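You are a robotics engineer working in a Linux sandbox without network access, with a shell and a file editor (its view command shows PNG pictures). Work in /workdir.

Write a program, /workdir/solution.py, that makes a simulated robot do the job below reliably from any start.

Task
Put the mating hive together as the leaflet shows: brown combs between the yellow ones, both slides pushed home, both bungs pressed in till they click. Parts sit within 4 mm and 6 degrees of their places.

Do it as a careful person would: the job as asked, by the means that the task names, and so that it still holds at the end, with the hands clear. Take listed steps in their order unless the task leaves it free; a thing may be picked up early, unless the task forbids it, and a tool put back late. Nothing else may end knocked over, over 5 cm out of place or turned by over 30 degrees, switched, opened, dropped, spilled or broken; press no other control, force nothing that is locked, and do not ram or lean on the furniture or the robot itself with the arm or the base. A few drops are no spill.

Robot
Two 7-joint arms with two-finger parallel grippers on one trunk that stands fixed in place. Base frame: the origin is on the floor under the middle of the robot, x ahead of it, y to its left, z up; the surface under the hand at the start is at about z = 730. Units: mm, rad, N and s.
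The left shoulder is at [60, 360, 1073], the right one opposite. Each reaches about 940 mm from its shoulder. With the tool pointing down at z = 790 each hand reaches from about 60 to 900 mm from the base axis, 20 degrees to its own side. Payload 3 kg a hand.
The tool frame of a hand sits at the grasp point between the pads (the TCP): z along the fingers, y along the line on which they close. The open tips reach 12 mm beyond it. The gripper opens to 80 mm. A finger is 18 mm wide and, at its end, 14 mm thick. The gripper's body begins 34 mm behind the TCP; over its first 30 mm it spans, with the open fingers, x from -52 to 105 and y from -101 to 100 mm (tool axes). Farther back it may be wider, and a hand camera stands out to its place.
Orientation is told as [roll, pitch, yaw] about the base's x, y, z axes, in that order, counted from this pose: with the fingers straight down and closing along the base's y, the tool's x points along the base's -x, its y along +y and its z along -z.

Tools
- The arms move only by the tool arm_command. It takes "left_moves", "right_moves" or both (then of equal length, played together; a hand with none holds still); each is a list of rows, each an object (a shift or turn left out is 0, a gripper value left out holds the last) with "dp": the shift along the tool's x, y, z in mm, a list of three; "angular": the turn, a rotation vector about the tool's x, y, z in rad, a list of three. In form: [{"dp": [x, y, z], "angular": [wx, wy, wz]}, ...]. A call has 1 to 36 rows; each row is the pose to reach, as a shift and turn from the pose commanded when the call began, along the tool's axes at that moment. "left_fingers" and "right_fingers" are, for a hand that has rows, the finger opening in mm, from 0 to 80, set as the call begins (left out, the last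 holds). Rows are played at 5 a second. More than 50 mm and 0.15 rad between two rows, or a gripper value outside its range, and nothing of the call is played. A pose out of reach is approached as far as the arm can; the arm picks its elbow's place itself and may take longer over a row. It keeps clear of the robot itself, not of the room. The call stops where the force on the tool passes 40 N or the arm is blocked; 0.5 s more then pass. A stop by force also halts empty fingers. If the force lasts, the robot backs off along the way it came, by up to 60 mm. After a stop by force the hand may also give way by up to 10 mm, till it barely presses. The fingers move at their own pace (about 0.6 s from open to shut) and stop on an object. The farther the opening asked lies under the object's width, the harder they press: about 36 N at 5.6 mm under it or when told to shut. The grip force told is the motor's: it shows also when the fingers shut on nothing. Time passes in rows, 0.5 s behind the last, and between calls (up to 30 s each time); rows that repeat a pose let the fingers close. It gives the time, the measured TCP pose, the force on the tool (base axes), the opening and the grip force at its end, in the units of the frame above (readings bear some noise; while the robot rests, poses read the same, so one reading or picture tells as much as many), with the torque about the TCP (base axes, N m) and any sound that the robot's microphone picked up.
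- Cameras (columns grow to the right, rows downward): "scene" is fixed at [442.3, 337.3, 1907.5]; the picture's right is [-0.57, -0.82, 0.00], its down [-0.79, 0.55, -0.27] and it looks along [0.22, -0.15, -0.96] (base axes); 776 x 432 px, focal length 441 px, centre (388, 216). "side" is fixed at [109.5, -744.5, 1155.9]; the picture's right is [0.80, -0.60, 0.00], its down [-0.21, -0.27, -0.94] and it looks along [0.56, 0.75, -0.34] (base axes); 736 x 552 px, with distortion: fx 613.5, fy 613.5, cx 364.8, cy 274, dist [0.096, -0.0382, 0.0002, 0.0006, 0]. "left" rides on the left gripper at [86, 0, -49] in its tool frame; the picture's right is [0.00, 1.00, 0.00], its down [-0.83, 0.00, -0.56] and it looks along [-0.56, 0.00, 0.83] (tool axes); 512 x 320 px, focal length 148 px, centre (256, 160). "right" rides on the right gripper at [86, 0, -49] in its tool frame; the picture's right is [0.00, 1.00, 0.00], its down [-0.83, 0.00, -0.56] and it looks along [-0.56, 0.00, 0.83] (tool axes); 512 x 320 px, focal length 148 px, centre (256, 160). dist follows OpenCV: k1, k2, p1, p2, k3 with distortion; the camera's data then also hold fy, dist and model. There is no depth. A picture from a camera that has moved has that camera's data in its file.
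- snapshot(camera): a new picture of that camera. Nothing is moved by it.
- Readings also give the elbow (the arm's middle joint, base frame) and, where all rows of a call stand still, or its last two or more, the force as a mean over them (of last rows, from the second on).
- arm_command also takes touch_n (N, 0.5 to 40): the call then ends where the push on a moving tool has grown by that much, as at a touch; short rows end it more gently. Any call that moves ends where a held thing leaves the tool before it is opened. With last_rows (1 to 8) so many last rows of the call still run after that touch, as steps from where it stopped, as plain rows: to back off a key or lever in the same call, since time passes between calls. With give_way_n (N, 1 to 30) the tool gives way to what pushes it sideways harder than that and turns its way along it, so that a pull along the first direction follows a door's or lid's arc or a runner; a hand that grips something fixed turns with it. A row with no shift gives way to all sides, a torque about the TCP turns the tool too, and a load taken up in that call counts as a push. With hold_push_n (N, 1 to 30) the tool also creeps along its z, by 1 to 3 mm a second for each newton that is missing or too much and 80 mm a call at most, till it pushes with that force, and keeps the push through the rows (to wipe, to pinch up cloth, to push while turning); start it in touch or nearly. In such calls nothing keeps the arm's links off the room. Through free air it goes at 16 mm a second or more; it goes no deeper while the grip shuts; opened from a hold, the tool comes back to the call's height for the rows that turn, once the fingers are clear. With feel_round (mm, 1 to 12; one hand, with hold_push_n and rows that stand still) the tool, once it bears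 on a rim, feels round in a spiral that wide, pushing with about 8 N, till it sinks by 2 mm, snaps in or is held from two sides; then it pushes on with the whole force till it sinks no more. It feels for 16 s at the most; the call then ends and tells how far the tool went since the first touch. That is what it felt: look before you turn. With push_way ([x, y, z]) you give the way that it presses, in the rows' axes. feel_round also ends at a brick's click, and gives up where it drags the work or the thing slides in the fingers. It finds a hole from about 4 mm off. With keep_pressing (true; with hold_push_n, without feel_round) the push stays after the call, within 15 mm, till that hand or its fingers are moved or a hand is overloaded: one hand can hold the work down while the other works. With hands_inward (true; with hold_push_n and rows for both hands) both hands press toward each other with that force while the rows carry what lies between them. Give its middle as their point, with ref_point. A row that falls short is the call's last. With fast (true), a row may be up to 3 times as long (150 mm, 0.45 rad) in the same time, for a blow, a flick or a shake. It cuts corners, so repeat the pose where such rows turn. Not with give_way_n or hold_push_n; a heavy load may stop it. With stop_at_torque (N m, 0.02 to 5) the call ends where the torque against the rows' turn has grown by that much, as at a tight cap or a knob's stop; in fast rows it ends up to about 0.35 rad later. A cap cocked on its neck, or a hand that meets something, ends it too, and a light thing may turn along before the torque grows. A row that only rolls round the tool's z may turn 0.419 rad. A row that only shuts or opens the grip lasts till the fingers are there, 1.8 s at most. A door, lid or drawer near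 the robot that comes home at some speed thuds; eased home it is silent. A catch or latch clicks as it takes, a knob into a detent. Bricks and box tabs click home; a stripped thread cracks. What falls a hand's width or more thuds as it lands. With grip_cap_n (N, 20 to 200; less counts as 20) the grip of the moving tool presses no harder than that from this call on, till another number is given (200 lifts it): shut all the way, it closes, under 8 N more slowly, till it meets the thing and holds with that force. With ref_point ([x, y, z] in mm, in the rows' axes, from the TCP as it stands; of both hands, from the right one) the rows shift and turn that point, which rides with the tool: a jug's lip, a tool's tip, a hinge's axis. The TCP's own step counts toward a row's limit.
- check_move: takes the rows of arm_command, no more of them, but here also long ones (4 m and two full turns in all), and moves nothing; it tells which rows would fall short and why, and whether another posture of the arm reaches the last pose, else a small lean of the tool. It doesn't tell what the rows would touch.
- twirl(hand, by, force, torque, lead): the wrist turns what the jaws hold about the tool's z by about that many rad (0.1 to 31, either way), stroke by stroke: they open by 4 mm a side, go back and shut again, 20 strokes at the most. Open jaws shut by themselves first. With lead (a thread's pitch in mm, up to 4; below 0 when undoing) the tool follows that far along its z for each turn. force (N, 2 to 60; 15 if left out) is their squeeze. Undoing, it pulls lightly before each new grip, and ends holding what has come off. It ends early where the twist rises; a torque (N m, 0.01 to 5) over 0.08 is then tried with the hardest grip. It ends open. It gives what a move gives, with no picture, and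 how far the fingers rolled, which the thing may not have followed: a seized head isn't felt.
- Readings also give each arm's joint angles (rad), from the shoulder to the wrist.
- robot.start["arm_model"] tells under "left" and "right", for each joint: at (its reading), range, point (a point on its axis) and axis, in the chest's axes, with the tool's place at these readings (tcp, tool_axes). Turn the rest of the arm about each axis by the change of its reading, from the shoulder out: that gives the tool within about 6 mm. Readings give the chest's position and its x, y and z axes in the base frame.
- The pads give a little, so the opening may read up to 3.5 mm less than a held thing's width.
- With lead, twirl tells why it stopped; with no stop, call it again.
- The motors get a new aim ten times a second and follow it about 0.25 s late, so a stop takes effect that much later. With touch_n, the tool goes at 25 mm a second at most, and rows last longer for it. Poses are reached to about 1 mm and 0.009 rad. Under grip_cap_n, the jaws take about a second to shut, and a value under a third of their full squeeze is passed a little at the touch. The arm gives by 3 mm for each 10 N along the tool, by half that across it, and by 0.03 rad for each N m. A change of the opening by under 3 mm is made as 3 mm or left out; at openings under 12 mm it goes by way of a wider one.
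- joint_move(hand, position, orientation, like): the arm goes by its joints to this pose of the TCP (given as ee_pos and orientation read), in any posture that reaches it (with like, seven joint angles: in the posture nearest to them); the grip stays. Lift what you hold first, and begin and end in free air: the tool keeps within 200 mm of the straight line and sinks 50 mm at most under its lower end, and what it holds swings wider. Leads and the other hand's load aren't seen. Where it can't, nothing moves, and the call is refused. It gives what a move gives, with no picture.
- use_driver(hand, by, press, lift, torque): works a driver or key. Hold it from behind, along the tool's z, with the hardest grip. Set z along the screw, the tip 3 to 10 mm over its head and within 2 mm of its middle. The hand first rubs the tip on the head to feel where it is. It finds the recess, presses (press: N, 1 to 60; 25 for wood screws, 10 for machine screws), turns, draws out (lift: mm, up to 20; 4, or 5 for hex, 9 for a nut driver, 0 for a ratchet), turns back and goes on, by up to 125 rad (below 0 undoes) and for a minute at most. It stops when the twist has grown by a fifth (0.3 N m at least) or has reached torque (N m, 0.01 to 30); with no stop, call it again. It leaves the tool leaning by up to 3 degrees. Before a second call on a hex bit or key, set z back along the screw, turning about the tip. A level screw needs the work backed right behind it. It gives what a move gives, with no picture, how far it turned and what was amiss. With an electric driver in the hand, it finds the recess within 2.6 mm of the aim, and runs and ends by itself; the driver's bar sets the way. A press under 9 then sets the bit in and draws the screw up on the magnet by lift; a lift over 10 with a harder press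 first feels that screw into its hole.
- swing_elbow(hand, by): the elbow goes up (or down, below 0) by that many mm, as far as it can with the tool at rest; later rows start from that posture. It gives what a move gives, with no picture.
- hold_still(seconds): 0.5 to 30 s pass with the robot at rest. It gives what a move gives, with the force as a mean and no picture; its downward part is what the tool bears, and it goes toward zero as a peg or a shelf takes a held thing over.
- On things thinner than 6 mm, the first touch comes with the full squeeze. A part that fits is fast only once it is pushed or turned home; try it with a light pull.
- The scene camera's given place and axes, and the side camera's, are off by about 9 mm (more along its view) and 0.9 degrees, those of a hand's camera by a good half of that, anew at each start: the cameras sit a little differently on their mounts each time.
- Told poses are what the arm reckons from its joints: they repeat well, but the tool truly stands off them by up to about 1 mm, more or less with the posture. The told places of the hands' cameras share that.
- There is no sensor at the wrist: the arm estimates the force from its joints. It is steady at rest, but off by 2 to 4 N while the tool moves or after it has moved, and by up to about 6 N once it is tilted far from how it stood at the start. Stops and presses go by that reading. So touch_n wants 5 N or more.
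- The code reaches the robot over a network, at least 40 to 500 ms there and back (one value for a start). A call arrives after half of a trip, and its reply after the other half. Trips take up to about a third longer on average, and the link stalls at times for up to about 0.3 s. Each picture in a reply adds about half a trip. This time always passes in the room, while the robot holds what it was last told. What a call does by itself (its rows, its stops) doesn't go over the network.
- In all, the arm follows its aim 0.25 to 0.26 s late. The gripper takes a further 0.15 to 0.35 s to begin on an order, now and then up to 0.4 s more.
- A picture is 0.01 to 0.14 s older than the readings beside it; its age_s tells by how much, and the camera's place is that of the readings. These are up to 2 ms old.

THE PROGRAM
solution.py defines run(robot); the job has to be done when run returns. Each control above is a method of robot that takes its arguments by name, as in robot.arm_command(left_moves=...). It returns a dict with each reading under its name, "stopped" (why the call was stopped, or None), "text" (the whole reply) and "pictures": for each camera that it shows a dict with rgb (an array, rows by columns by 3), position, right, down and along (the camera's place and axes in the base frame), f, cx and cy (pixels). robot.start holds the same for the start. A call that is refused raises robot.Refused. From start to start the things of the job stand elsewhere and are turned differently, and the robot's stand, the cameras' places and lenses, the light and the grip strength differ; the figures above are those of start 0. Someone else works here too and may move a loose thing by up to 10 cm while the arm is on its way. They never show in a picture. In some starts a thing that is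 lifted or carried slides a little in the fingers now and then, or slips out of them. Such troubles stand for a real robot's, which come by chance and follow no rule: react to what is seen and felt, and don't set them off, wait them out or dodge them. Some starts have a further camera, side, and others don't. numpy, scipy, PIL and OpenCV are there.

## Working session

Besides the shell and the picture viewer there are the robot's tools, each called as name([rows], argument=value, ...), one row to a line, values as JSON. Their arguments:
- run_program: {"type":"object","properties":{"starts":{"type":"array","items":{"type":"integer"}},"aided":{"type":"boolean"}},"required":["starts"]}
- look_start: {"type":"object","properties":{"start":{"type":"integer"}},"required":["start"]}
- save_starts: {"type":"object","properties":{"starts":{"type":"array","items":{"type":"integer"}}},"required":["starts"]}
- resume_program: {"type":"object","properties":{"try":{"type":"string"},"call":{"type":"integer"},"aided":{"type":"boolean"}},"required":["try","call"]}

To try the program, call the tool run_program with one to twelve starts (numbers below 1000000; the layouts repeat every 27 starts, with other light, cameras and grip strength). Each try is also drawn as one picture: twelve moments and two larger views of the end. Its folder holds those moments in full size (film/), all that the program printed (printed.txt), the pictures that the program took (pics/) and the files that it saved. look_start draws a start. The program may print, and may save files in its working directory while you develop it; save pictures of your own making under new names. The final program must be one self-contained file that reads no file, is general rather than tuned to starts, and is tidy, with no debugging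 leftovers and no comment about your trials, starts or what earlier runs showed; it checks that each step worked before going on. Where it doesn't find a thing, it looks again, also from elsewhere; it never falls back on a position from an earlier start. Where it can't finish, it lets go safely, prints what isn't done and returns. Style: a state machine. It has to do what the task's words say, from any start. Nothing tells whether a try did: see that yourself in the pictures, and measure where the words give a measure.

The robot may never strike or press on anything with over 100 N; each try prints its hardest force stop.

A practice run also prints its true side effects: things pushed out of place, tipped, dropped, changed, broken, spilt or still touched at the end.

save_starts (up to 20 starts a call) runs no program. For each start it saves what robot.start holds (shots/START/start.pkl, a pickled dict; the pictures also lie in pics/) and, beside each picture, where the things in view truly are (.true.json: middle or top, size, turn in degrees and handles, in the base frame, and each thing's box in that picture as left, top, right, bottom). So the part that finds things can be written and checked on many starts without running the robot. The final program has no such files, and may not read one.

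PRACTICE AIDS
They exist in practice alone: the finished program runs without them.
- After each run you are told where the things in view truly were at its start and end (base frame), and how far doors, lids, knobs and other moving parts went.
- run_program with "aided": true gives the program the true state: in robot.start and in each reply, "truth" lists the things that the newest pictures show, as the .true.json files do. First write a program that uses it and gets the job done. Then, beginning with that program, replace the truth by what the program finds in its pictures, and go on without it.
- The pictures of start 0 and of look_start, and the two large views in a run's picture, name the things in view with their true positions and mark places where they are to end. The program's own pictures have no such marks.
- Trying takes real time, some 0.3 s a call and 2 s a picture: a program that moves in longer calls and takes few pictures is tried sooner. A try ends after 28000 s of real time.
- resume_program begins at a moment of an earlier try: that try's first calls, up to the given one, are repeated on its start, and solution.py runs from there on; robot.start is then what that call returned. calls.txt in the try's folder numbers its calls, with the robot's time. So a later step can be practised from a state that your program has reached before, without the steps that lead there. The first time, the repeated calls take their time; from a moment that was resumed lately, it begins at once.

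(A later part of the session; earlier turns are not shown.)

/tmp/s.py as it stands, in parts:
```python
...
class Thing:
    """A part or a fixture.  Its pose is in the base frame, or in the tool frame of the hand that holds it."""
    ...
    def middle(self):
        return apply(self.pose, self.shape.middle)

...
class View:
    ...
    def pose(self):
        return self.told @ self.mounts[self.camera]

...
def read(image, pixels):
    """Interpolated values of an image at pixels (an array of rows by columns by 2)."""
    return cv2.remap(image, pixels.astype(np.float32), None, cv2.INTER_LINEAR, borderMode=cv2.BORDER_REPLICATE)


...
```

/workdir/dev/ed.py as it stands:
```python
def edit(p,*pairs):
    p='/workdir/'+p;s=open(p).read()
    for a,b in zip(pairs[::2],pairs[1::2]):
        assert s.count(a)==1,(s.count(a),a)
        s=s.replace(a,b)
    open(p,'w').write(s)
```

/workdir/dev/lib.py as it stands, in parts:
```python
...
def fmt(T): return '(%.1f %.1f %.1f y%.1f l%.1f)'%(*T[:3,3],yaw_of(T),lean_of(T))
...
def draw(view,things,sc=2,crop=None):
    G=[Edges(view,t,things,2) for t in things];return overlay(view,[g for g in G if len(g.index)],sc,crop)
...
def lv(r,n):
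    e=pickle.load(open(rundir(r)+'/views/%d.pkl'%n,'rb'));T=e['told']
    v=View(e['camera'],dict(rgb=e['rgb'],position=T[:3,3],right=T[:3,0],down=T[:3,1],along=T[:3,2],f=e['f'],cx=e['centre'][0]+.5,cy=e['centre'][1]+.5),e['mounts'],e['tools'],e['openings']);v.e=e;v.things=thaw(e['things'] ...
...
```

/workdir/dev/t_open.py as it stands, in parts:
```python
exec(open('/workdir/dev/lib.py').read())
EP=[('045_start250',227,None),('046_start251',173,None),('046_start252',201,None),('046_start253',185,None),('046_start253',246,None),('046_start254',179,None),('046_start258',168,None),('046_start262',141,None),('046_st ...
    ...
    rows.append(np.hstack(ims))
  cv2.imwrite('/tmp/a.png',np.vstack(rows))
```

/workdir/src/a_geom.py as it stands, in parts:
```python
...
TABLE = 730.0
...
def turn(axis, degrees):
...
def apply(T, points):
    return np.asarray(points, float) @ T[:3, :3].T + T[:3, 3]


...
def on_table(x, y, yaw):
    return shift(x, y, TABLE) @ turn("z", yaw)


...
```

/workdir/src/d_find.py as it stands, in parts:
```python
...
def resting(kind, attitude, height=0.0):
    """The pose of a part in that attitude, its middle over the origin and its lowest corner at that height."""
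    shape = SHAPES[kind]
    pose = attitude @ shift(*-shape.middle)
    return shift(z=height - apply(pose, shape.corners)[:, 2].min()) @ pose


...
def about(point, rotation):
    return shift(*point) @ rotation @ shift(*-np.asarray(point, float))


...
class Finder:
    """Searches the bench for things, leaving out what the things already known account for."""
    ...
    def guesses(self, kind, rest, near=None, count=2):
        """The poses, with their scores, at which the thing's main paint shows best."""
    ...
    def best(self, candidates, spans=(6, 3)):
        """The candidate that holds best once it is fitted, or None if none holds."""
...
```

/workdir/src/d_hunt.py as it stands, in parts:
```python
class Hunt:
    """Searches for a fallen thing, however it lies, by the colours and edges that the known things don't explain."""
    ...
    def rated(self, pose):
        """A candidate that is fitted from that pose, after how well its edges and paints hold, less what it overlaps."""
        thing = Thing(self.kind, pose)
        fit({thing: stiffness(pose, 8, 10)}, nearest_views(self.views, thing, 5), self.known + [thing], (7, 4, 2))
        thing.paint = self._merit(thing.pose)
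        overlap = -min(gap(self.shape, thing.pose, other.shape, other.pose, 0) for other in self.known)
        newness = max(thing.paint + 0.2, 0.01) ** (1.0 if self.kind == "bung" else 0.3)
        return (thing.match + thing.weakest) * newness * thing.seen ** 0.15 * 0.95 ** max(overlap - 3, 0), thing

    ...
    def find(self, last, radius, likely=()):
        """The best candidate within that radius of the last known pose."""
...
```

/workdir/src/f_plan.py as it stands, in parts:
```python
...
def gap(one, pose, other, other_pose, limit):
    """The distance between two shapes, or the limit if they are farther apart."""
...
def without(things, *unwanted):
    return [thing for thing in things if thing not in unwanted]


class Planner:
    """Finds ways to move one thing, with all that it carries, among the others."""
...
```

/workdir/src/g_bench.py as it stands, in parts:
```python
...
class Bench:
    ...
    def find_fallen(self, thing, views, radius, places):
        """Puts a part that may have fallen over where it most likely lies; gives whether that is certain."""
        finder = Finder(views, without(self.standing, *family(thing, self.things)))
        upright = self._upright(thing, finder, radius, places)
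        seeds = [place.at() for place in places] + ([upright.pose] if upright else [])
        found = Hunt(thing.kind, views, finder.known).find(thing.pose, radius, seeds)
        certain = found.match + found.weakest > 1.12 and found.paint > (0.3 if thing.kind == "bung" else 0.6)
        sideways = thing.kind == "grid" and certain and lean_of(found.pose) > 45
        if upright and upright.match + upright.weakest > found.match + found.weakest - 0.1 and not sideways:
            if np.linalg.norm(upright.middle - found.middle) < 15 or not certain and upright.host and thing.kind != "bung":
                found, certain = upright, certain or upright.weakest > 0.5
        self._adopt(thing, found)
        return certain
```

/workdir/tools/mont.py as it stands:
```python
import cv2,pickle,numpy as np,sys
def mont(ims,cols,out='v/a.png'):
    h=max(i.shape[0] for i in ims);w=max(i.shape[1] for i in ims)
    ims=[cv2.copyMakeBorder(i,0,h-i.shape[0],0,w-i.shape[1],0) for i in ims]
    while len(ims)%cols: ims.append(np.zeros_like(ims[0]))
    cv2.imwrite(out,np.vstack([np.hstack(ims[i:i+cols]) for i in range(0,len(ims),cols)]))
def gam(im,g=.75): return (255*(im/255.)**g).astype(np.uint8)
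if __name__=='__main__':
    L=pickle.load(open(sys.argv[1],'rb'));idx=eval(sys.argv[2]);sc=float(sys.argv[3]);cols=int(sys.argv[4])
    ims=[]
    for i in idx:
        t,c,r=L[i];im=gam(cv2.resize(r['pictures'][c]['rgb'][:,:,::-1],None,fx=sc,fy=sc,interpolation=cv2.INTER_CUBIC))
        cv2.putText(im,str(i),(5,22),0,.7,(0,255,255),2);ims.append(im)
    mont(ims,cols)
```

```bash
cd /workdir && cat src/c_fit.py
```

```text
# -------------------------------------------------------------------- seeing

class View:
    """One picture, its camera, and where the hands were when it was taken."""

    def __init__(self, camera, picture, mounts, tools, openings):
        self.camera, self.mounts, self.tools, self.openings = camera, mounts, tools, openings
        self.rgb = cv2.GaussianBlur(np.asarray(picture["rgb"], np.float32), (0, 0), 0.5)
        self.told = frame(picture["position"], np.array([picture[k] for k in ("right", "down", "along")]).T)
        self.f, self.centre = picture["f"], np.array([picture["cx"], picture["cy"]]) - 0.5
        self.size = np.array(self.rgb.shape[1::-1])

    @property
    def pose(self):
        return self.told @ self.mounts[self.camera]

    def project(self, points):
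        """Pixels of base-frame points, and which of them lie in the picture."""
        local = apply(inverse(self.pose), points)
        pixels = local[..., :2] / np.maximum(local[..., 2:], 1) * self.f + self.centre
        return pixels, (local[..., 2] > 15) & ((pixels > 3) & (pixels < self.size - 4)).all(-1)

    def rays(self, pixels):
        return unit(np.c_[(pixels - self.centre) / self.f, np.ones(len(pixels))] @ self.pose[:3, :3].T)

    def place(self, thing):
        return self.tools[thing.hand] @ thing.pose if thing.hand else thing.pose

    def cast(self, things, pixels):
        """Range, colour and surface normal that the models predict at these pixels."""
        origin, ways = self.pose[:3, 3], self.rays(pixels)
        reach = (TABLE - origin[2]) / np.minimum(ways[:, 2], -1e-6)
        ground = origin + ways * reach[:, None]
        bench = (abs(ground[:, 0] - 900) < 360) & (abs(ground[:, 1]) < 560)
        colour, normal = np.where(bench, COLOURS.index("table"), COLOURS.index("any")), np.tile(UP, (len(ways), 1))
        reach += 10
        bodies = [(thing.shape, self.place(thing)) for thing in things]
        for hand in HANDS:
            bodies += hand_bodies(self.tools[hand], self.openings[hand], hand != self.camera)
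        for shape, pose in bodies:
            t, face = shape.cast(apply(inverse(pose), origin), ways @ pose[:3, :3])
            hit = t < reach
            reach[hit], colour[hit] = t[hit], shape.colours[shape.owner[face[hit]]]
            normal[hit] = shape.planes[face[hit], :3] @ pose[:3, :3].T
        return reach, colour, normal

    @cached_property
    def masks(self):
        """For each pixel: whether no hand hides it, and whether the bench lies behind it."""
        coarse = np.stack(np.meshgrid(*(np.arange(1.5, n, 4) for n in self.size)), -1)
        colour = self.cast([], coarse.reshape(-1, 2))[1].reshape(coarse.shape[:2])
        free = cv2.erode((colour != ROBOT).astype(np.float32), np.ones((3, 3)))
        return [cv2.resize(mask, tuple(self.size), interpolation=cv2.INTER_NEAREST) for mask in (free, free * (colour == 0))]

    @cached_property
    def logs(self):
        """Each pixel's colour against the bench's, in the terms of the paints."""
        logs = np.log(self.rgb + 6) @ TO_PAINT.astype(np.float32)
        bench = cv2.blur(logs, (2, 2))[2::4, 2::4][self.masks[1][2::4, 2::4] > 0]
        typical = np.array([4.2, 0.46, -0.47])
        for width in (0.15, 0.08, 0.05, 0.05):
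            weight = np.exp(-0.5 * (((bench - typical) / [6 * width, width, 1.5 * width]) ** 2).sum(1))
            typical = (weight @ bench + typical) / (weight.sum() + 1)
        return logs - typical.astype(np.float32)

    @cached_property
    def paints(self):
        """For each pixel: how likely each paint is, and last its brightness."""
        odds = [np.exp(-0.5 * (((self.logs - np.float32(mean)) / np.float32(spread)) ** 2).sum(2))
                for mean, spread in PAINTS.values()]
        rivals = sum(odds[:COLOURS.index("brown")]) + 0.01
        return [np.minimum(layer / rivals, 1) for layer in odds] + [self.logs[..., 0].copy()]


def read(image, pixels):
    """Interpolated values of an image at pixels (an array of rows by columns by 2)."""
    return cv2.remap(image, pixels.astype(np.float32), None, cv2.INTER_LINEAR, borderMode=cv2.BORDER_REPLICATE)


def hue_weighted(contrast):
    """Shade changes brightness but hardly the hue, so the hue counts for more."""
    grey = contrast.mean(-1, keepdims=True)
    return grey + 2.5 * (contrast - grey)


class Edges:
    """The model edges of one thing that a view should show, and the picture's edges next to each."""

    def __init__(self, view, thing, things, span):
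        self.view, self.thing = view, thing
        shape, pose, eye = thing.shape, view.place(thing), view.pose[:3, 3]
        points = apply(pose, shape.edge_points)
        pixels, inside = view.project(points)
        along = view.project(apply(pose, shape.edge_points + 0.1 * shape.edge_ways))[0] - pixels
        facing = np.einsum("nkj,nj->nk", shape.edge_sides, apply(inverse(pose), eye) - shape.edge_points) > 0
        sharp = (shape.edge_sides[:, 0] * shape.edge_sides[:, 1]).sum(1) < 0.85
        pitch = np.linalg.norm(along, axis=1) * 10 * shape.spacing
        index = np.flatnonzero(inside & facing.any(1) & (sharp | ~facing.all(1)) & (shape.edge_lots * 3 < pitch))
        across = unit(along[index]) @ np.array([[0, 1], [-1, 0]])
        pixels = pixels[index]
        reach, colour, normal = view.cast(things, np.vstack([pixels - 0.8 * across, pixels + 0.8 * across, pixels]))
        reach, colour, normal = reach.reshape(3, -1), colour.reshape(3, -1), normal.reshape(3, -1, 3)
        depth = np.linalg.norm(points[index] - eye, axis=1)
        differ = (colour[0] != colour[1]) | ((normal[0] * normal[1]).sum(1) < 0.85)
        keep = (reach[2] > depth - 1.0) & (reach[:2].max(0) > depth - 8) & differ & (colour != ROBOT).all(0)
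        self.index, self.across, self.pixels = index[keep], across[keep], pixels[keep]
        self.points, self.colours = shape.edge_points[self.index], colour[:2, keep]
        self.trust = np.where(self.colours[0] != self.colours[1], 1.0, 0.5)
        if len(self.index):
            self._search(span)

    def _search(self, span):
        steps = np.arange(-span - 1.5, span + 1.6, 0.5)
        line = self.pixels[:, None] + steps[:, None] * self.across[:, None]
        along = (self.across @ np.array([[0, -1], [1, 0]]))[:, None]
        profile = sum(read(self.view.rgb, line + k * along) for k in (-1, 0, 1)) / 3
        rise = profile[:, 4:] + profile[:, 3:-1] - profile[:, 1:-3] - profile[:, :-4]
        contrast = hue_weighted(rise / (2 * profile.mean(1, keepdims=True) + 30))
        strength = np.linalg.norm(contrast, axis=2)
        expected = hue_weighted(TINTS[self.colours[1]] - TINTS[self.colours[0]])
        known = np.nan_to_num(np.linalg.norm(expected, axis=1)) > 0.2
        agree = np.einsum("nsc,nc->ns", unit(contrast), unit(np.nan_to_num(expected)))
        merit = strength / (strength + 0.15) * np.where(known[:, None], np.clip(0.55 + agree, 0.08, 1), 0.8)
        before, here, after = strength[:, :-2], strength[:, 1:-1], strength[:, 2:]
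        merit = np.where((here > before) & (here >= after) & (here > 0.04), merit[:, 1:-1], 0)
        place = steps[3:-3] + 0.25 * np.clip((before - after) / np.minimum(before - 2 * here + after, -1e-9), -1, 1)
        best = np.argsort(-merit, axis=1)[:, :5]
        self.merits, self.offsets = np.take_along_axis(merit, best, 1), np.take_along_axis(place, best, 1)

    def pull(self, blur):
        """How far each model edge should move across itself (px), how sure that is, and its slopes."""
        view, thing = self.view, self.thing
        to_camera = inverse(view.pose) @ view.place(thing)
        local = apply(to_camera, self.points)
        pixels = local[:, :2] / local[:, 2:] * view.f + view.centre
        misses = self.offsets - ((pixels - self.pixels) * self.across).sum(1, keepdims=True)
        odds = self.merits ** 2 * np.exp(-0.5 * (misses / blur) ** 2)
        total = odds.sum(1)
        miss = (odds * misses).sum(1) / (total + 1e-12)
        slope = np.c_[self.across, -(self.across * local[:, :2]).sum(1) / local[:, 2]] * view.f / local[:, 2:]
        own = slope @ to_camera[:3, :3]
        by_pose = np.c_[own, np.cross(self.points - thing.shape.middle, own)]
        return miss, self.trust * total / (total + 0.12), by_pose, -np.c_[slope, np.cross(local, slope)]


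class Pads(Edges):
    """The outlines of a hand's black pads in its own camera: they tell how that camera sits on its mount."""

    def __init__(self, view, span):
        self.view, self.thing = view, Thing("bung", view.tools[view.camera])
        outline = PAD_OUTLINE + [0, view.openings[view.camera] / 2, 0]
        ends = np.array([(a * flip, b * flip) for flip in ((1, 1, 1), (1, -1, 1)) for a, b in zip(outline, outline[1:])])
        self.points = np.vstack(np.linspace(ends[:, 0], ends[:, 1], 11)[2:-2])
        self.index, self.pixels = np.arange(len(self.points)), view.project(apply(self.thing.pose, self.points))[0]
        along = np.diff(view.project(apply(self.thing.pose, ends))[0], axis=1)[:, 0]
        self.across = np.tile(unit(along) @ np.array([[0, 1], [-1, 0]]), (7, 1))
        self.colours, self.trust = np.full((2, len(self.points)), ROBOT), 1.0
        self._search(span)


def stiffness(pose, shift_spread, turn_spread):
    """A prior on a pose, in its own axes, from spreads (mm, degrees) along and about the outer axes."""
    axes = np.kron(np.eye(2), pose[:3, :3])
    spread = np.r_[np.broadcast_to(shift_spread, 3), np.radians(np.broadcast_to(turn_spread, 3))]
    return axes.T @ np.diag(spread ** -2.0) @ axes


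def fit(priors, views, things, spans=(6, 3, 2), cameras=(), pads=False):
    """Moves the things in priors (thing: stiffness), and the named cameras' mounts, onto the pictures' edges."""
    loose = list(priors)
    centres = [shift(*thing.shape.middle) for thing in loose]
    anchors = [inverse(thing.pose @ centre) for thing, centre in zip(loose, centres)]
    slot = {key: slice(6 * k, 6 * k + 6) for k, key in enumerate(loose + list(cameras))}
    mounts = views[0].mounts
    for span in spans:
        groups = [Edges(view, thing, things, span) for view in views for thing in loose]
        groups = [group for group in groups if len(group.index)] + [Pads(view, span) for view in views if pads]
        for blur in np.geomspace(span / 2, max(span / 5, 0.6), 6):
            A, b = np.zeros((6 * len(slot), 6 * len(slot))), np.zeros(6 * len(slot))
            for thing, anchor, centre in zip(loose, anchors, centres):
                A[slot[thing], slot[thing]] = priors[thing]
                b[slot[thing]] = -priors[thing] @ untwist(anchor @ thing.pose @ centre)
            for camera in cameras:
                A[slot[camera], slot[camera]] = stiffness(np.eye(4), 5, 0.6)
                b[slot[camera]] = -A[slot[camera], slot[camera]] @ untwist(mounts[camera])
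            for group in groups:
                miss, weight, *slopes = group.pull(blur)
                free = {key: part for key, part in zip((group.thing, group.view.camera), slopes) if key in slot}
                slopes, where = np.hstack(list(free.values())), np.r_[tuple(slot[key] for key in free)]
                weighted = slopes.T * weight / (2 * blur) ** 2
                A[np.ix_(where, where)] += weighted @ slopes
                b[where] += weighted @ miss
            step = np.linalg.solve(A, b)
            for thing, centre in zip(loose, centres):
                thing.pose = thing.pose @ centre @ twist(step[slot[thing]]) @ inverse(centre)
            for camera in cameras:
                mounts[camera] = mounts[camera] @ twist(step[slot[camera]])
    for thing in loose:
        grade(thing, [group for group in groups if group.thing is thing])


def grade(thing, groups):
    """Notes how many of a thing's edges should show, what share of them does, that share for the worst direction,
    and how many millimetres a pixel covers there."""
    expected, met = np.zeros((2, 3, 3))
    sharpness = 1e-6
    for group in groups:
        _, weight, slopes, _ = group.pull(0.8)
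        ways = unit(slopes[:, :3])
        expected += ways.T * group.trust @ ways
        met += ways.T * weight @ ways
        sharpness += weight @ (slopes[:, :3] ** 2).sum(1)
    thing.seen = np.trace(expected)
    thing.match = np.trace(met) / max(thing.seen, 8)
    thing.grain = np.sqrt(np.trace(met) / sharpness)
    thing.weakest = np.linalg.eigvals(np.linalg.solve(expected + 6 * np.eye(3), met + 3 * np.eye(3))).real.min()
```

```bash
cd /workdir && cat src/d_find.py
```

```text
# ------------------------------------------------------------------- finding

CELL = 4.0
MAP_X, MAP_Y = np.arange(440, 1240, CELL), np.arange(-800, 800, CELL)
TELLING = [COLOURS.index(name) for name in ("blue", "red", "green", "white", "wood", "brown")]
# The paints by which each kind is found, the main one first.
LOOKS = {"body": ("blue",), "roof": ("red", "blue", "wood"), "gate": ("red",), "grid": ("green",), "floor": ("white", "wood"),
         "feeder": ("white",), "leaflet": ("white",), "crown": ("wood",), "foundation": ("wood", "yellow"),
         "comb": ("brown", "wax"), "bung": ("cork",)}
HALF_TURN = turn("z", 180)
GATE_RESTS = (90.0, -69.0)
REVERSIBLE = ("body", "roof", "crown", "feeder", "grid", *FRAMES)  # Their main paint looks the same after half a turn.


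def resting(kind, attitude, height=0.0):
    """The pose of a part in that attitude, its middle over the origin and its lowest corner at that height."""
    shape = SHAPES[kind]
    pose = attitude @ shift(*-shape.middle)
    return shift(z=height - apply(pose, shape.corners)[:, 2].min()) @ pose


def laid_flat(thing, pose):
    """The pose of a thing at that pose once its most level face lies on the bench."""
    normal = pose[:3, :3] @ np.where(abs(pose[2, :3]) == abs(pose[2, :3]).max(), np.sign(pose[2, :3]), 0)
    level = twist(np.r_[0, 0, 0, unit(np.cross(normal, UP)) * np.arccos(min(normal[2], 1))]) @ pose
    return on_table(*apply(pose, thing.shape.middle)[:2], 0) @ resting(thing.kind, frame([0, 0, 0], level[:3, :3]))


def about(point, rotation):
    return shift(*point) @ rotation @ shift(*-np.asarray(point, float))


def loose(thing):
    """The prior for a thing that may have shifted on what it stands on."""
    if thing.rests:
        return stiffness(thing.pose, (10, 10, 0.05), (0.03, 0.03, 5))
    if thing.host:
        return stiffness(thing.pose, (2, 2, 1), 1.5)
    return stiffness(thing.pose, (8, 8, 4), 8)


def paint_match(thing, views, things):
    """The share of a thing's visible faces that show their paint, each paint counting alike."""
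    shape, tally = thing.shape, np.zeros((len(COLOURS), 2))
    for view in views:
        pose, eye = view.place(thing), view.pose[:3, 3]
        points, normals = apply(pose, shape.skin), shape.skin_normals @ pose[:3, :3].T
        pixels, inside = view.project(points)
        inside &= (normals * unit(eye - points)).sum(1) > 0.25
        inside &= np.isin(shape.skin_colours, TELLING) & (
            (shape.skin_colours != COLOURS.index("wood")) | (normals[:, 2] > 0.5))
        index = np.flatnonzero(inside)
        index = index[view.cast(things, pixels[index])[0] > np.linalg.norm(points[index] - eye, axis=1) - 1]
        for colour in np.unique(shape.skin_colours[index]):
            mine = pixels[index[shape.skin_colours[index] == colour]]
            tally[colour] += read(view.paints[colour], mine[None]).sum(), len(mine)
    weight = np.minimum(tally[:, 1], 10)
    return float((weight @ (tally[:, 0] / np.maximum(tally[:, 1], 1)) + 0.5) / (weight.sum() + 1))


def credit(thing):
    """How well the pictures bear a fitted thing out."""
    return (thing.match + thing.weakest) * thing.paint ** 0.3 * thing.seen ** 0.12 * (1 + 0.08 * thing.rests) if thing else 0


def nearest_views(views, thing, count):
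    """The views that show the thing from nearest."""
    def remoteness(view):
        middle = apply(view.place(thing), thing.shape.middle)
        return np.linalg.norm(view.pose[:3, 3] - middle) / view.f + 10 * (not view.project(middle)[1])

    return sorted(views, key=remoteness)[:count]


class Finder:
    """Searches the bench for things, leaving out what the things already known account for."""

    def __init__(self, views, known=()):
        self.views, self.known, self.layers = views, [], {}
        self.open = [view.masks[0].copy() for view in views]
        for thing in known:
            self.account_for(thing)

    def account_for(self, thing):
        self.known.append(thing)
        self.layers = {}
        for view, mask in zip(self.views, self.open):
            for corners in thing.shape.solids:
                points = apply(view.place(thing), corners)
                if apply(inverse(view.pose), points)[:, 2].min() > 5:
                    outline = cv2.convexHull(np.clip(view.project(points)[0], -9999, 9999).round().astype(np.int32))
                    cv2.fillConvexPoly(mask, outline, 0)
                    cv2.polylines(mask, [outline], True, 0, 3)

    def _sample(self, channel, height, cell=CELL, fill=1):
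        """One channel of every view on a level plane, with gaps up to fill px closed, and how much each view counts."""
        axes = [np.arange(axis[0], axis[-1] + CELL, cell) for axis in (MAP_X, MAP_Y)]
        grid = np.stack(np.meshgrid(*axes, [TABLE + height], indexing="ij"), -1)[:, :, 0]
        for view, mask in zip(self.views, self.open):
            pixels, inside = view.project(grid)
            way = view.pose[:3, 3] - grid
            steepness = way[..., 2] ** 2 / np.einsum("ijk,ijk->ij", way, way)
            image = cv2.morphologyEx(view.paints[channel], cv2.MORPH_CLOSE, np.ones((fill, fill)))
            yield read(image, pixels), read(mask, pixels) * inside * steepness ** 2

    def _layer(self, colour, height, fill):
        step = 8 if fill == 1 else 16
        key = colour, step * round(height / step), CELL, fill
        if key not in self.layers:
            samples = list(self._sample(*key))
            layer = sum(value * weight for value, weight in samples) / (sum(weight for _, weight in samples) + 0.02)
            self.layers[key] = np.pad(layer.astype(np.float32), 70)
        return self.layers[key]

    @staticmethod
    def _template(shape, rest, colour):
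        """Points that should show the paint (weight over zero), and points round them that shouldn't."""
        def topmost(points):
            ways = unit(points - [0, 0, 1e4])
            reach, face = shape.cast(apply(inverse(rest), [0, 0, 1e4]), ways @ rest[:3, :3])
            return 1e4 + reach * ways[:, 2], np.where(np.isfinite(reach), shape.colours[shape.owner[face]], -1)

        points = apply(rest, shape.skin)
        on_top = (shape.skin_normals @ rest[2, :3] > 0.3) & (topmost(points)[0] < points[:, 2] + 1)
        groups = [points[on_top & (shape.skin_colours == colour)]]
        if COLOURS[colour] != "wood":
            groups.append(points[shape.skin_colours == colour])
        template = []
        for inner in groups:
            outer = np.vstack([inner + step for step in ((11, 0, 0), (-11, 0, 0), (0, 11, 0), (0, -11, 0))])
            outer = outer[(topmost(outer)[1] != colour) | (topmost(outer)[0] < outer[:, 2] - 50)]
            for group, sign in ((inner, 1), (outer, -0.8)):
                group = group[np.random.default_rng(0).permutation(len(group))[:60]]
                template += [(*point, sign / len(group) / len(groups)) for point in group]
        return np.array(template)

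    def guesses(self, kind, rest, near=None, count=2):
        """The poses, with their scores, at which the thing's main paint shows best."""
        colour = COLOURS.index(LOOKS[kind][0])
        template = self._template(SHAPES[kind], rest, colour)
        layers = [self._layer(colour, z, 21 if kind == "leaflet" else 1) for z in template[:, 2]]
        radius = np.hypot(template[:, 0], template[:, 1]).max()
        yaws = np.linspace(-180, 180, 4 * int(np.clip(radius / 6, 6, 24)), endpoint=False)
        period = 180 if kind in REVERSIBLE else 360
        yaws = yaws[yaws < period - 180.1]
        scores = np.zeros((len(yaws), len(MAP_X), len(MAP_Y)), np.float32)
        for score, yaw in zip(scores, yaws):
            cells = np.round(apply(turn("z", yaw), template[:, :3])[:, :2] / CELL).astype(int) + 70
            for (i, j), layer, weight in zip(cells, layers, template[:, 3].astype(np.float32)):
                score += weight * layer[i:i + len(MAP_X), j:j + len(MAP_Y)]
        if near is not None:
            scores[:, np.hypot(MAP_X[:, None] - near[0], MAP_Y - near[1]) > near[2]] = -1
        found = []
        for _ in range(count):
            k, i, j = np.unravel_index(scores.argmax(), scores.shape)
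            found.append((float(scores[k, i, j]), on_table(MAP_X[i], MAP_Y[j], yaws[k]) @ rest))
            scores[(yaws - yaws[k] + 40) % period < 80, max(i - 6, 0):i + 7, max(j - 6, 0):j + 7] = -1
        return found

    def discs(self, height, count=6):
        """Where a bung's head at that height shows best: a disc that is brighter than its rim all round."""
        total, weights = 0, 0
        ways = [(np.cos(a), np.sin(a)) for a in np.arange(12) * np.pi / 6]
        corks = self._sample(COLOURS.index("cork"), height, 2.0)
        for (bright, weight), (cork, _) in zip(self._sample(len(PAINTS), height, 2.0), corks):
            bright = cv2.GaussianBlur(bright, (0, 0), 0.8)
            rim = sum(np.tanh((np.roll(bright, (round(6.5 * c), round(6.5 * s)), (0, 1))
                               - np.roll(bright, (round(10.5 * c), round(10.5 * s)), (0, 1))) / 0.08) for c, s in ways)
            weight = cv2.erode(weight, np.ones((17, 17)))
            total, weights = total + weight * rim / 12 * np.minimum(3 * cv2.blur(cork, (9, 9)), 1), weights + weight
        score = total / (weights + 0.3)
        found = []
        for _ in range(count):
            i, j = np.unravel_index(score.argmax(), score.shape)
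            found.append((float(score[i, j]), on_table(MAP_X[0] + 2 * i, MAP_Y[0] + 2 * j, 0)))
            score[max(i - 12, 0):i + 13, max(j - 12, 0):j + 13] = -1
        return found

    def best(self, candidates, spans=(6, 3)):
        """The candidate that holds best once it is fitted, or None if none holds."""
        for thing in candidates:
            views = nearest_views(self.views, thing, 5)
            fit({thing: loose(thing)}, views, self.known + [thing], spans)
            thing.paint = paint_match(thing, views, self.known + [thing])
        return max((thing for thing in candidates if thing.match > 0.3 and thing.paint + thing.weakest > 0.65),
                   default=None, key=credit)

    def candidates(self, kind, attitude=np.eye(4), height=0.0, near=None, count=2):
        """Things of that kind and attitude, at the places where their paint shows best."""
        guesses = self.guesses(kind, resting(kind, attitude, height), near, count)
        return [Thing(kind, pose, rests=height == 0) for score, pose in guesses if score > max(0.6 * guesses[0][0], 0.08)]

    def find(self, kind, near=None):
        """One thing of that kind that isn't known yet, or None; more guesses are tried if the first ones fit poorly."""
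        found = self._among_guesses(kind, near, 2)
        return found if found and found.is_sure else max(found, self._among_guesses(kind, near, 7), key=credit)

    def _among_guesses(self, kind, near, count):
        if kind == "bung":
            spots = [pose for score, pose in self.discs(22.7, count + 4) if score > 0.5]
            return self.best([Thing(kind, pose, rests=True) for pose in spots
                              if near is None or np.hypot(*(pose[:2, 3] - near[:2])) < near[2]][:count + 1], spans=(3, 2))
        if kind in ("rack", "block"):
            guest, slots = ("foundation", RACK_SLOTS) if kind == "rack" else ("grid", BLOCK_SLOTS)
            guests = self.candidates(guest, height=slots[0][2, 3], near=near, count=count)
            return self.best([Thing(kind, guest.pose @ inverse(slot), rests=True) for guest in guests for slot in slots],
                             spans=(8, 5, 3))
        if kind == "gate":
            found = [thing for angle in GATE_RESTS for thing in self.candidates(kind, turn("y", angle), 0, near, 1 + count // 2)]
            found += [thing for angle in (-45, 45) for thing in self.candidates(kind, turn("y", angle), 0.5, near, 1)]
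            found = [Thing(kind, about(thing.middle, turn("z", angle)) @ thing.pose, thing.rests)
                     for thing in found for angle in (0, 90, 180, 270)]
            return self.best(found + self.slotted(kind), spans=(5, 3, 2))
        if kind == "grid":
            return self.best(self.slotted(kind))
        found = self.candidates(kind, near=near, count=count + 8 * (kind == "leaflet"))
        if kind == "body":
            found += [Thing(kind, thing.pose @ HALF_TURN, rests=True) for thing in found]
        return self.best(found, spans=(12, 6, 3) if kind == "leaflet" else (6, 4, 2))

    def slotted(self, kind):
        """Candidates for a thin part that stands in the slotted block."""
        return [Thing(kind, block.pose @ slot @ flip, host=block) for block in self.known if block.kind == "block"
                for slot in BLOCK_SLOTS for flip in (np.eye(4), HALF_TURN)[:1 + (kind == "gate")]]

    def edge(self):
        """The x of the bench's near edge: the line at its height on which most views see a change of colour."""
        x, changes = np.arange(380.0, 640.0), []
        points = np.stack(np.meshgrid(x, np.arange(-400, 401, 8), [TABLE], indexing="ij"), -1)[:, :, 0]
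        for view, mask in zip(self.views, self.open):
            pixels, inside = view.project(points)
            logs, free = read(view.logs, pixels) * [1, 2.5, 1.5], inside * read(mask, pixels)
            change, weight = np.minimum(np.linalg.norm(logs[4:] - logs[:-4], axis=-1), 0.4), free[4:] * free[:-4]
            changes.append((change * weight).sum(1) / (weight.sum(1) + 10))
        return x[2 + np.median(changes, axis=0).argmax()]


def paleness(one, views, things):
    """How much less red than the bench a frame's top bar is; where little of it shows, what its kind should have."""
    points, values = apply(one.pose, [(x, y, 92) for x in (-3, 0, 3) for y in range(-40, 41, 10)]), []
    for view in nearest_views(views, one, 4):
        pixels, inside = view.project(points)
        inside &= view.cast(things, pixels)[0] > np.linalg.norm(points - view.pose[:3, 3], axis=1) - 3
        values += read(view.logs, pixels[None])[0, inside, 1].tolist()
    return -np.median(values + [PAINTS["brown" if one.kind == "comb" else "wood"][0][1]] * 5)


def tell_apart(frames, views, things):
    """Deals out the kinds of these frames anew: the palest are the yellow ones."""
    kinds = sorted(one.kind for one in frames)
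    for one, kind in zip(sorted(frames, key=lambda one: paleness(one, views, things)), kinds):
        one.kind, one.shape = kind, SHAPES[kind]


def identify(views):
    """All the things that these views of the whole bench show; they also calibrate the hand cameras."""
    large = ("roof", "body", "floor", "crown")
    for kinds in (large, large + ("rack", "block", "leaflet", "grid", "gate", "feeder", "bung", "bung")):
        finder, frames = Finder(views), []
        for thing in filter(None, map(finder.find, kinds)):
            finder.account_for(thing)
            if thing.kind == "rack":
                frames = [Thing(FRAMES[k % 2], thing.pose @ slot, host=thing) for k, slot in enumerate(RACK_SLOTS)]
                for one in frames:
                    finder.account_for(one)
        standing = [thing for thing in finder.known if thing.kind in large + ("feeder", "rack", "block")]
        spans = (6, 4, 2) if kinds is large else (5, 3, 2)
        fit({thing: loose(thing) for thing in standing}, views, finder.known, spans, HANDS, pads=kinds is not large)
    for one, slot in zip(frames, RACK_SLOTS):
        one.pose = one.host.pose @ slot
    tell_apart(frames, views, finder.known)
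    return finder.known
```

```bash
cd /workdir && cat > /tmp/t.py <<'E'
exec(open('/workdir/dev/lib.py').read())
r='048_start270'
for ns in ([32,33],[36,38,40,42]):
    V=[lv(r,n) for n in ns];th=V[0].things;f=[t for t in th if t.kind=='floor'][0]
    F=Finder(V,without(th,f))
    for sc,p in F.guesses('floor',resting('floor',np.eye(4)),np.r_[f.middle[:2],170],7): print('  %.2f'%sc,fmt(p))
    u=F.find('floor',np.r_[f.middle[:2],170]);print(ns,u and (fmt(u.pose),u.match,u.weakest,u.paint,u.seen))
    t=Thing('floor',on_table(535.6,46.3,-88),True);u=F.best([t],(6,4,2));print('true',fmt(t.pose),t.match,t.weakest,t.paint,t.seen)
    if len(ns)==4:
        H=Hunt('floor',V,F.known)
        for p in (t.pose,t.pose@about([0,0,2],turn('y',180))):
            s,x=H.rated(p);print('rated',s,fmt(x.pose),x.match,x.weakest,x.paint,x.seen)
        cv2.imwrite('/tmp/a.png',np.vstack([np.hstack([draw(v,[t],1) for v in V[:2]]),np.hstack([draw(v,[t],1) for v in V[2:]])]))
E
rm -f /tmp/a.png; python /tmp/t.py
```

```text
  0.68 (668.3 51.6 730.0 y94.3 l0.0)
  0.68 (543.7 48.4 730.0 y-85.7 l0.0)
  0.58 (672.3 23.6 730.0 y94.3 l0.0)
  0.55 (539.7 76.4 730.0 y-85.7 l0.0)
  0.55 (543.6 24.0 730.0 y-90.0 l0.0)
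  0.54 (668.4 76.0 730.0 y90.0 l0.0)
  0.50 (657.8 9.8 730.0 y51.4 l0.0)
[32, 33] ('(542.8 46.9 730.0 y-87.7 l0.0)', np.float64(0.46152622611650185), np.float64(0.3909274612397198), 0.509231186064068, np.float64(344.49999999999994))
true (534.7 46.6 730.0 y-87.7 l0.0) 0.7654881697755955 0.7009997658879001 0.7197185108054053 354.0000000000001
  0.67 (535.7 44.4 730.0 y-85.7 l0.0)
  0.67 (664.3 51.6 730.0 y94.3 l0.0)
  0.55 (664.4 20.0 730.0 y90.0 l0.0)
  0.55 (539.6 76.0 730.0 y-90.0 l0.0)
  0.52 (552.5 92.9 730.0 y-132.9 l0.0)
  0.51 (660.4 76.0 730.0 y90.0 l0.0)
  0.51 (539.6 20.0 730.0 y-90.0 l0.0)
[36, 38, 40, 42] ('(536.5 46.2 730.0 y-87.8 l0.0)', np.float64(0.7537589565571645), np.float64(0.7019618302091465), 0.811814340784433, np.float64(544.5))
true (536.5 46.2 730.0 y-87.8 l0.0) 0.7538040842465457 0.7021791498282753 0.8118911013682438 544.5
rated 4.423034255851937 (536.6 46.2 728.5 y-87.9 l0.8) 0.7504994233095852 0.69522333710418 1.56536091423737 554.5
rated 4.3744444437292875 (537.2 46.1 733.7 y92.3 l179.6) 0.767460573767462 0.7361821418972793 1.3587699443143975 508.5
```

View /tmp/a.png

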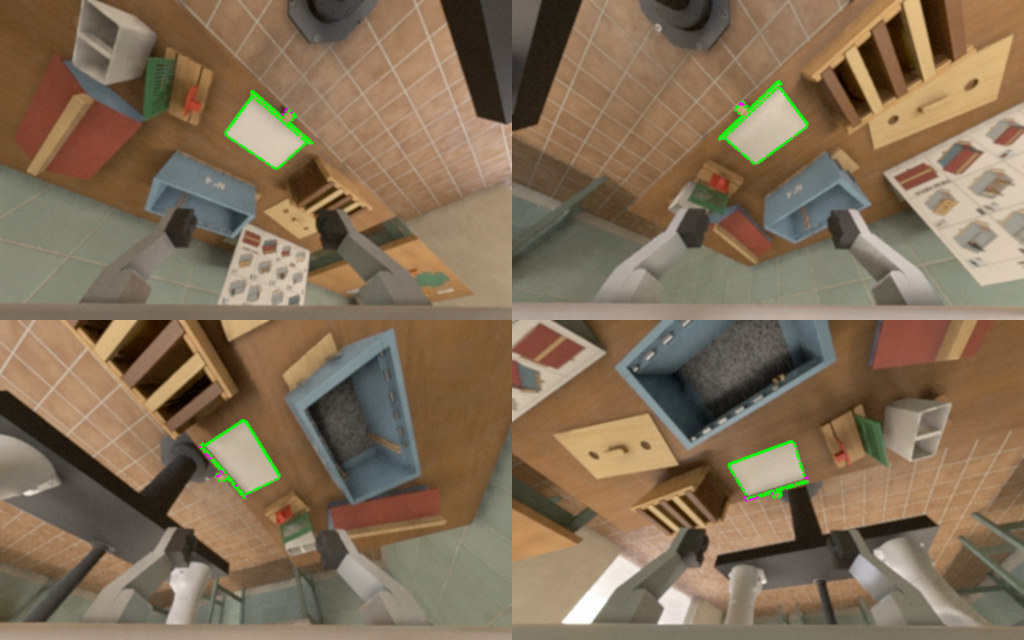

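```bash
cd /workdir && python - <<'E'
exec(open('dev/ed.py').read())
edit('src/d_hunt.py',
'''        overlap = -min(gap(self.shape, thing.pose, other.shape, other.pose, 0) for other in self.known)
''','''        x, _, z = apply(thing.pose, self.shape.corners).T
        sunk = TABLE - z[x > Planner.edge].min(initial=TABLE)
        overlap = max(sunk, -min(gap(self.shape, thing.pose, other.shape, other.pose, 0) for other in self.known))
''')
edit('src/g_bench.py',
'''            if np.linalg.norm(upright.middle - found.middle) < 15 or not certain and upright.host and thing.kind != "bung":
''','''            same_spot = np.linalg.norm((upright.middle - found.middle) * [1, 1, 0.6]) < 15
            if same_spot or not certain and upright.host and thing.kind != "bung":
''')
edit('src/d_find.py',
'''        return self.best(found, spans=(12, 6, 3) if kind == "leaflet" else (6, 4, 2))
''','''        return self.best(found, spans=(12, 6, 3) if kind == "leaflet" else (12, 6, 3, 2) if count > 2 else (6, 4, 2))
''')
E
python /tmp/t.py; dev/lg 048_start273 180 40; dev/lg 048_start273 575 60
```

```text
  0.68 (668.3 51.6 730.0 y94.3 l0.0)
  0.68 (543.7 48.4 730.0 y-85.7 l0.0)
  0.58 (672.3 23.6 730.0 y94.3 l0.0)
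  0.55 (539.7 76.4 730.0 y-85.7 l0.0)
  0.55 (543.6 24.0 730.0 y-90.0 l0.0)
  0.54 (668.4 76.0 730.0 y90.0 l0.0)
  0.50 (657.8 9.8 730.0 y51.4 l0.0)
[32, 33] ('(534.7 46.6 730.0 y-87.7 l0.0)', np.float64(0.7648091914638109), np.float64(0.6988663356384922), 0.7197131344841281, np.float64(353.9999999999998))
true (534.7 46.6 730.0 y-87.7 l0.0) 0.7654881697755955 0.7009997658879001 0.7197185108054053 354.0000000000001
  0.67 (535.7 44.4 730.0 y-85.7 l0.0)
  0.67 (664.3 51.6 730.0 y94.3 l0.0)
  0.55 (664.4 20.0 730.0 y90.0 l0.0)
  0.55 (539.6 76.0 730.0 y-90.0 l0.0)
  0.52 (552.5 92.9 730.0 y-132.9 l0.0)
  0.51 (660.4 76.0 730.0 y90.0 l0.0)
  0.51 (539.6 20.0 730.0 y-90.0 l0.0)
[36, 38, 40, 42] ('(536.5 46.2 730.0 y-87.8 l0.0)', np.float64(0.7537589565571645), np.float64(0.7019618302091465), 0.811814340784433, np.float64(544.5))
true (536.5 46.2 730.0 y-87.8 l0.0) 0.7538040842465457 0.7021791498282753 0.8118911013682438 544.5
rated 4.423034255851937 (536.6 46.2 728.5 y-87.9 l0.8) 0.7504994233095852 0.69522333710418 1.56536091423737 554.5
rated 2.286061757434084 (537.2 46.1 733.7 y92.3 l179.6) 0.767460573767462 0.7361821418972793 1.3587699443143975 508.5
RELEASE [entrance slide] #182 418s cpu63
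     #183 420s l 4r {fingers: 34.0} [833.2, 151.9, 815.0] F[-2.3, 0.6, -1.6] op34.1  
     #184 422s l 8r  [833.8, 166.4, 873.5] F[-1.8, -0.7, -2.4] op34.1  
CHECK [entrance slide] #184 422s cpu63
   see v[185, 186] body m0.70 w0.66 n499 g0.9 d[ 0.1 -0.  -0. ] 0.1deg err[ 0.6 -1.1  0.5] yaw-89/-90 tilt0
   see v[185, 186] gate m0.78 w0.59 n86 g0.9 d[ 0.1 -0.6  0.4] 1.0deg err[ 0.6 -1.6  0.1] yaw-90/-90 tilt0
   miss gate out 1.8 aside 1.5 deg 1.2 True
   miss gate out 1.8 aside 1.5 deg 1.2 True
CHOOSE [entrance slide] #186 422s cpu63
PLAN [queen grid] #186 422s cpu63
   plan body right (833.7 -6.8 730.0 y-89.6 l0.0) -> (730.0 -10.0 730.0 y-90.0 l0.0) grip [ 36. -62. 101.]  tilt 0
APPROACH [queen grid] #186 422s cpu65
     #188 NOTE swing_elbow [-0.634, -0.44, 0.445, 2.541, 0.529, 0.942, -1.391] None
     #189 435s r 21r {fingers: 36.0} [771.7, -43.8, 899.9] F[-0.1, 0.0, 1.9] op35.9  
   see v[190, 191] body m0.67 w0.62 n657 g1.0 d[-0.4 -1.4 -0.1] 0.2deg err[ 0.2 -2.5  0.5] yaw-89/-90 tilt0
GRIP [queen grid] #191 435s cpu65
     #192 437s r 6r  [771.5, -45.0, 858.7] F[-0.5, 0.0, 1.0] op35.9  
   see v[193] body m0.62 w0.53 n453 g0.5 d[ 0.  -0.2  0. ] 0.0deg err[ 0.3 -2.8  0.5] yaw-89/-90 tilt0
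     #194 441s r 13r {touch_n: 9} [771.5, -45.2, 830.4] F[-0.6, -2.3, 2.7] op35.9  
     #195 442s r 4r {fingers: 0.0} [771.4, -45.1, 830.4] F[-0.7, -1.7, 2.3] op14.1  
DRAG [queen grid] #195 442s cpu65
     #196 446s r 15r  [667.5, -46.0, 842.3] F[0.3, -0.5, -7.3] op14.1  
     #197 448s r 7r  [668.3, -46.2, 830.4] F[-2.6, 0.5, -6.6] op14.1  
     #198 450s r 4r {fingers: 36.0} [668.0, -45.8, 830.4] F[-1.2, -1.1, 1.8] op36.1  
     #199 452s r 8r  [668.2, -45.1, 900.7] F[-2.0, -0.7, -0.4] op36.1  
   see v[200, 201] body m0.67 w0.62 n638 g0.8 d[ 0.2  0.3 -0. ] 0.1deg err[ 0.6 -2.3  0.5] yaw-89/-90 tilt0
PLAN [queen grid] #201 452s cpu65
   plan grid right (596.8 -271.3 736.8 y-93.0 l1.0) -> (730.9 -70.5 746.9 y-89.8 l0.0) grip [ 0.  0. 95.]  tilt 0
APPROACH [queen grid] #201 452s cpu67
     #202 458s r 18r {fingers: 24.0} [596.4, -272.7, 901.3] F[0.2, 0.1, 0.5] op24.0  
   see v[203, 204] block m0.73 w0.68 n216 g1.5 d[ 0.1 -0.1 -0. ] 0.0deg err[-1.4 -0.6 -0.1] yaw-93/-93 tilt0
   see v[203, 204] grid m0.68 w0.49 n86 g1.2 d[-0.7 -0.3  0. ] 0.5deg err[-1.  -0.6  0.8] yaw-92/-93 tilt2
GRIP [queen grid] #204 458s cpu67
     #205 460s r 6r  [595.6, -273.4, 860.1] F[-1.7, -1.4, 1.7] op24.0  
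   see v[206] block m0.73 w0.65 n204 g1.1 d[-0.7  0.2 -0. ] 0.0deg err[-2.1 -0.4 -0.1] yaw-93/-93 tilt0
   see v[206] grid m0.71 w0.44 n89 g0.8 d[ 1.1  0.3 -0.3] 0.8deg err[-0.6 -0.1  0.5] yaw-93/-93 tilt2
     #207 463s r 13r {touch_n: 9} [597.2, -272.9, 831.0] F[-1.2, -0.9, 0.5] op24.0  
     #208 465s r 4r {fingers: 0.0} [597.4, -273.6, 831.3] F[-0.9, -1.4, 1.6] op4.0  
CARRY [queen grid] #208 465s cpu67
     #209 467s r 8r  [597.0, -274.1, 853.4] F[-1.0, -1.0, -0.9] op4.0  
RELEASE [yellow frame by the entrance] #578 902s cpu89
     #579 903s l 4r {fingers: 20.0} [729.2, 96.2, 869.5] F[-1.2, -0.1, -0.3] op19.8  
     #580 905s l 7r  [728.9, 96.3, 914.3] F[-0.2, 0.0, 0.5] op19.8  q-0.4,1.0
CHECK [yellow frame by the entrance] #580 905s cpu89
   see v[581, 582] body m0.75 w0.69 n757 g1.0 d[-0.3 -0.1  0. ] 0.0deg err[0.5 0.2 0.6] yaw-89/-89 tilt0
   see v[581, 582] foundation m0.77 w0.57 n100 g0.9 d[-0.6 -0.6  0.7] 0.5deg err[0.5 0.3 0.7] yaw-89/-89 tilt0
   miss foundation out 0.7 aside 0.5 deg 0.5 True
   miss foundation out 0.7 aside 0.5 deg 0.5 True
CHOOSE [yellow frame by the entrance] #582 905s cpu89
PLAN [crown board] #582 905s cpu89
   plan crown left (818.5 366.8 730.0 y-91.1 l0.0) -> (732.8 -7.6 855.1 y-89.1 l0.0) grip [ 0.  0. 24.]  tilt 0
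APPROACH [crown board] #582 905s cpu89
     #583 911s l 21r {fingers: 40.0} [819.3, 366.7, 823.8] F[-0.6, -0.7, -0.3] op39.6  
   see v[584, 585] crown m0.22 w0.15 n178 g1.0 d[ 0.  0. -0.] 0.0deg err[-25.5 -53.2   0. ] yaw-91/-91 tilt0
crown board: the crown isnt where it was
RECOVER [crown board] #585 911s cpu90
   TRUE [(crown, [844.0, 420.0, 743.0], -91.0, 0), (crown, [856.0, 445.0, 743.0], -90.0, 0), (crown, [859.0, 450.0, 743.0], -90.0, 0)]
     #587 913s l 8r  [819.3, 366.7, 893.5] F[-2.4, -1.6, -0.2] op39.6  
SEARCH [crown board] #587 913s cpu90
   miss floor out -0.0 aside 0.0 deg 0.0 True
   miss gate out 0.0 aside 0.0 deg 0.0 True
   miss grid out -0.0 aside 0.0 deg 0.0 True
   miss feeder out 0.0 aside 0.0 deg 0.0 True
   miss comb out -0.0 aside 0.0 deg 0.0 True
   miss comb out -0.0 aside 0.0 deg 0.0 True
   miss comb out -0.0 aside 0.0 deg 0.0 True
   miss foundation out 0.0 aside 0.0 deg 0.0 True
   miss foundation out 0.0 aside 0.0 deg 0.0 True
   found crown (858.4 450.8 730.0 y-90.3 l0.0) m0.79 w0.56 err[-0.6  0.8  0. ] yaw-90/-90 tilt0
CHOOSE [crown board] #589 913s cpu90
PLAN [crown board] #589 913s cpu90
   plan crown left (858.4 450.8 730.0 y-90.3 l0.0) -> (732.8 -7.6 855.1 y-89.1 l0.0) grip [ 0.  0. 26.]  tilt 10
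APPROACH [crown board] #589 913s cpu90
     #590 919s l 21r {fingers: 78.0} [858.4, 450.8, 825.4] F[-1.3, -2.5, 0.3] op77.7  
   see v[591, 592] crown m0.69 w0.62 n350 g0.8 d[ 1.4 -0.2  0.1] 0.1deg err[0.8 0.6 0.1] yaw-90/-90 tilt0
GRIP [crown board] #592 919s cpu90
     #593 921s l 6r  [860.0, 450.2, 783.9] F[-0.2, -0.4, 0.1] op77.7  
   see v[594] crown m0.61 w0.32 n308 g0.7 d[-0.  -0.  -0.1] 0.0deg err[0.8 0.6 0. ] yaw-90/-90 tilt0
crown board: the crown isnt where it was
RECOVER [crown board] #594 921s cpu90
   TRUE [(crown, [859.0, 450.0, 743.0], -90.0, 0)]
     #596 924s l 8r  [859.7, 450.3, 853.6] F[-1.5, -0.8, -1.4] op77.7  
SEARCH [crown board] #596 924s cpu90
   miss floor out -0.0 aside 0.0 deg 0.0 True
   miss gate out 0.0 aside 0.0 deg 0.0 True
   miss grid out -0.0 aside 0.0 deg 0.0 True
   miss feeder out 0.0 aside 0.0 deg 0.0 True
   miss comb out -0.0 aside 0.0 deg 0.0 True
   miss comb out -0.0 aside 0.0 deg 0.0 True
   miss comb out -0.0 aside 0.0 deg 0.0 True
   miss foundation out 0.0 aside 0.0 deg 0.0 True
   miss foundation out 0.0 aside 0.0 deg 0.0 True
   found crown (859.2 450.8 730.1 y-90.4 l0.0) m0.75 w0.71 err[0.2 0.8 0.1] yaw-90/-90 tilt0
CHOOSE [crown board] #598 924s cpu90
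PLAN [crown board] #598 924s cpu90
   plan crown left (859.2 450.8 730.1 y-90.4 l0.0) -> (732.8 -7.6 855.1 y-89.1 l0.0) grip [ 0.  0. 26.]  tilt 10
APPROACH [crown board] #598 924s cpu90
     #599 925s l 3r {fingers: 78.0} [859.3, 450.0, 825.6] F[-1.9, -0.3, -1.2] op77.7  
   see v[600, 601] crown m0.70 w0.64 n350 g0.8 d[ 0.4 -0.3  0. ] 0.1deg err[0.6 0.5 0.1] yaw-90/-90 tilt0
GRIP [crown board] #601 925s cpu90
```

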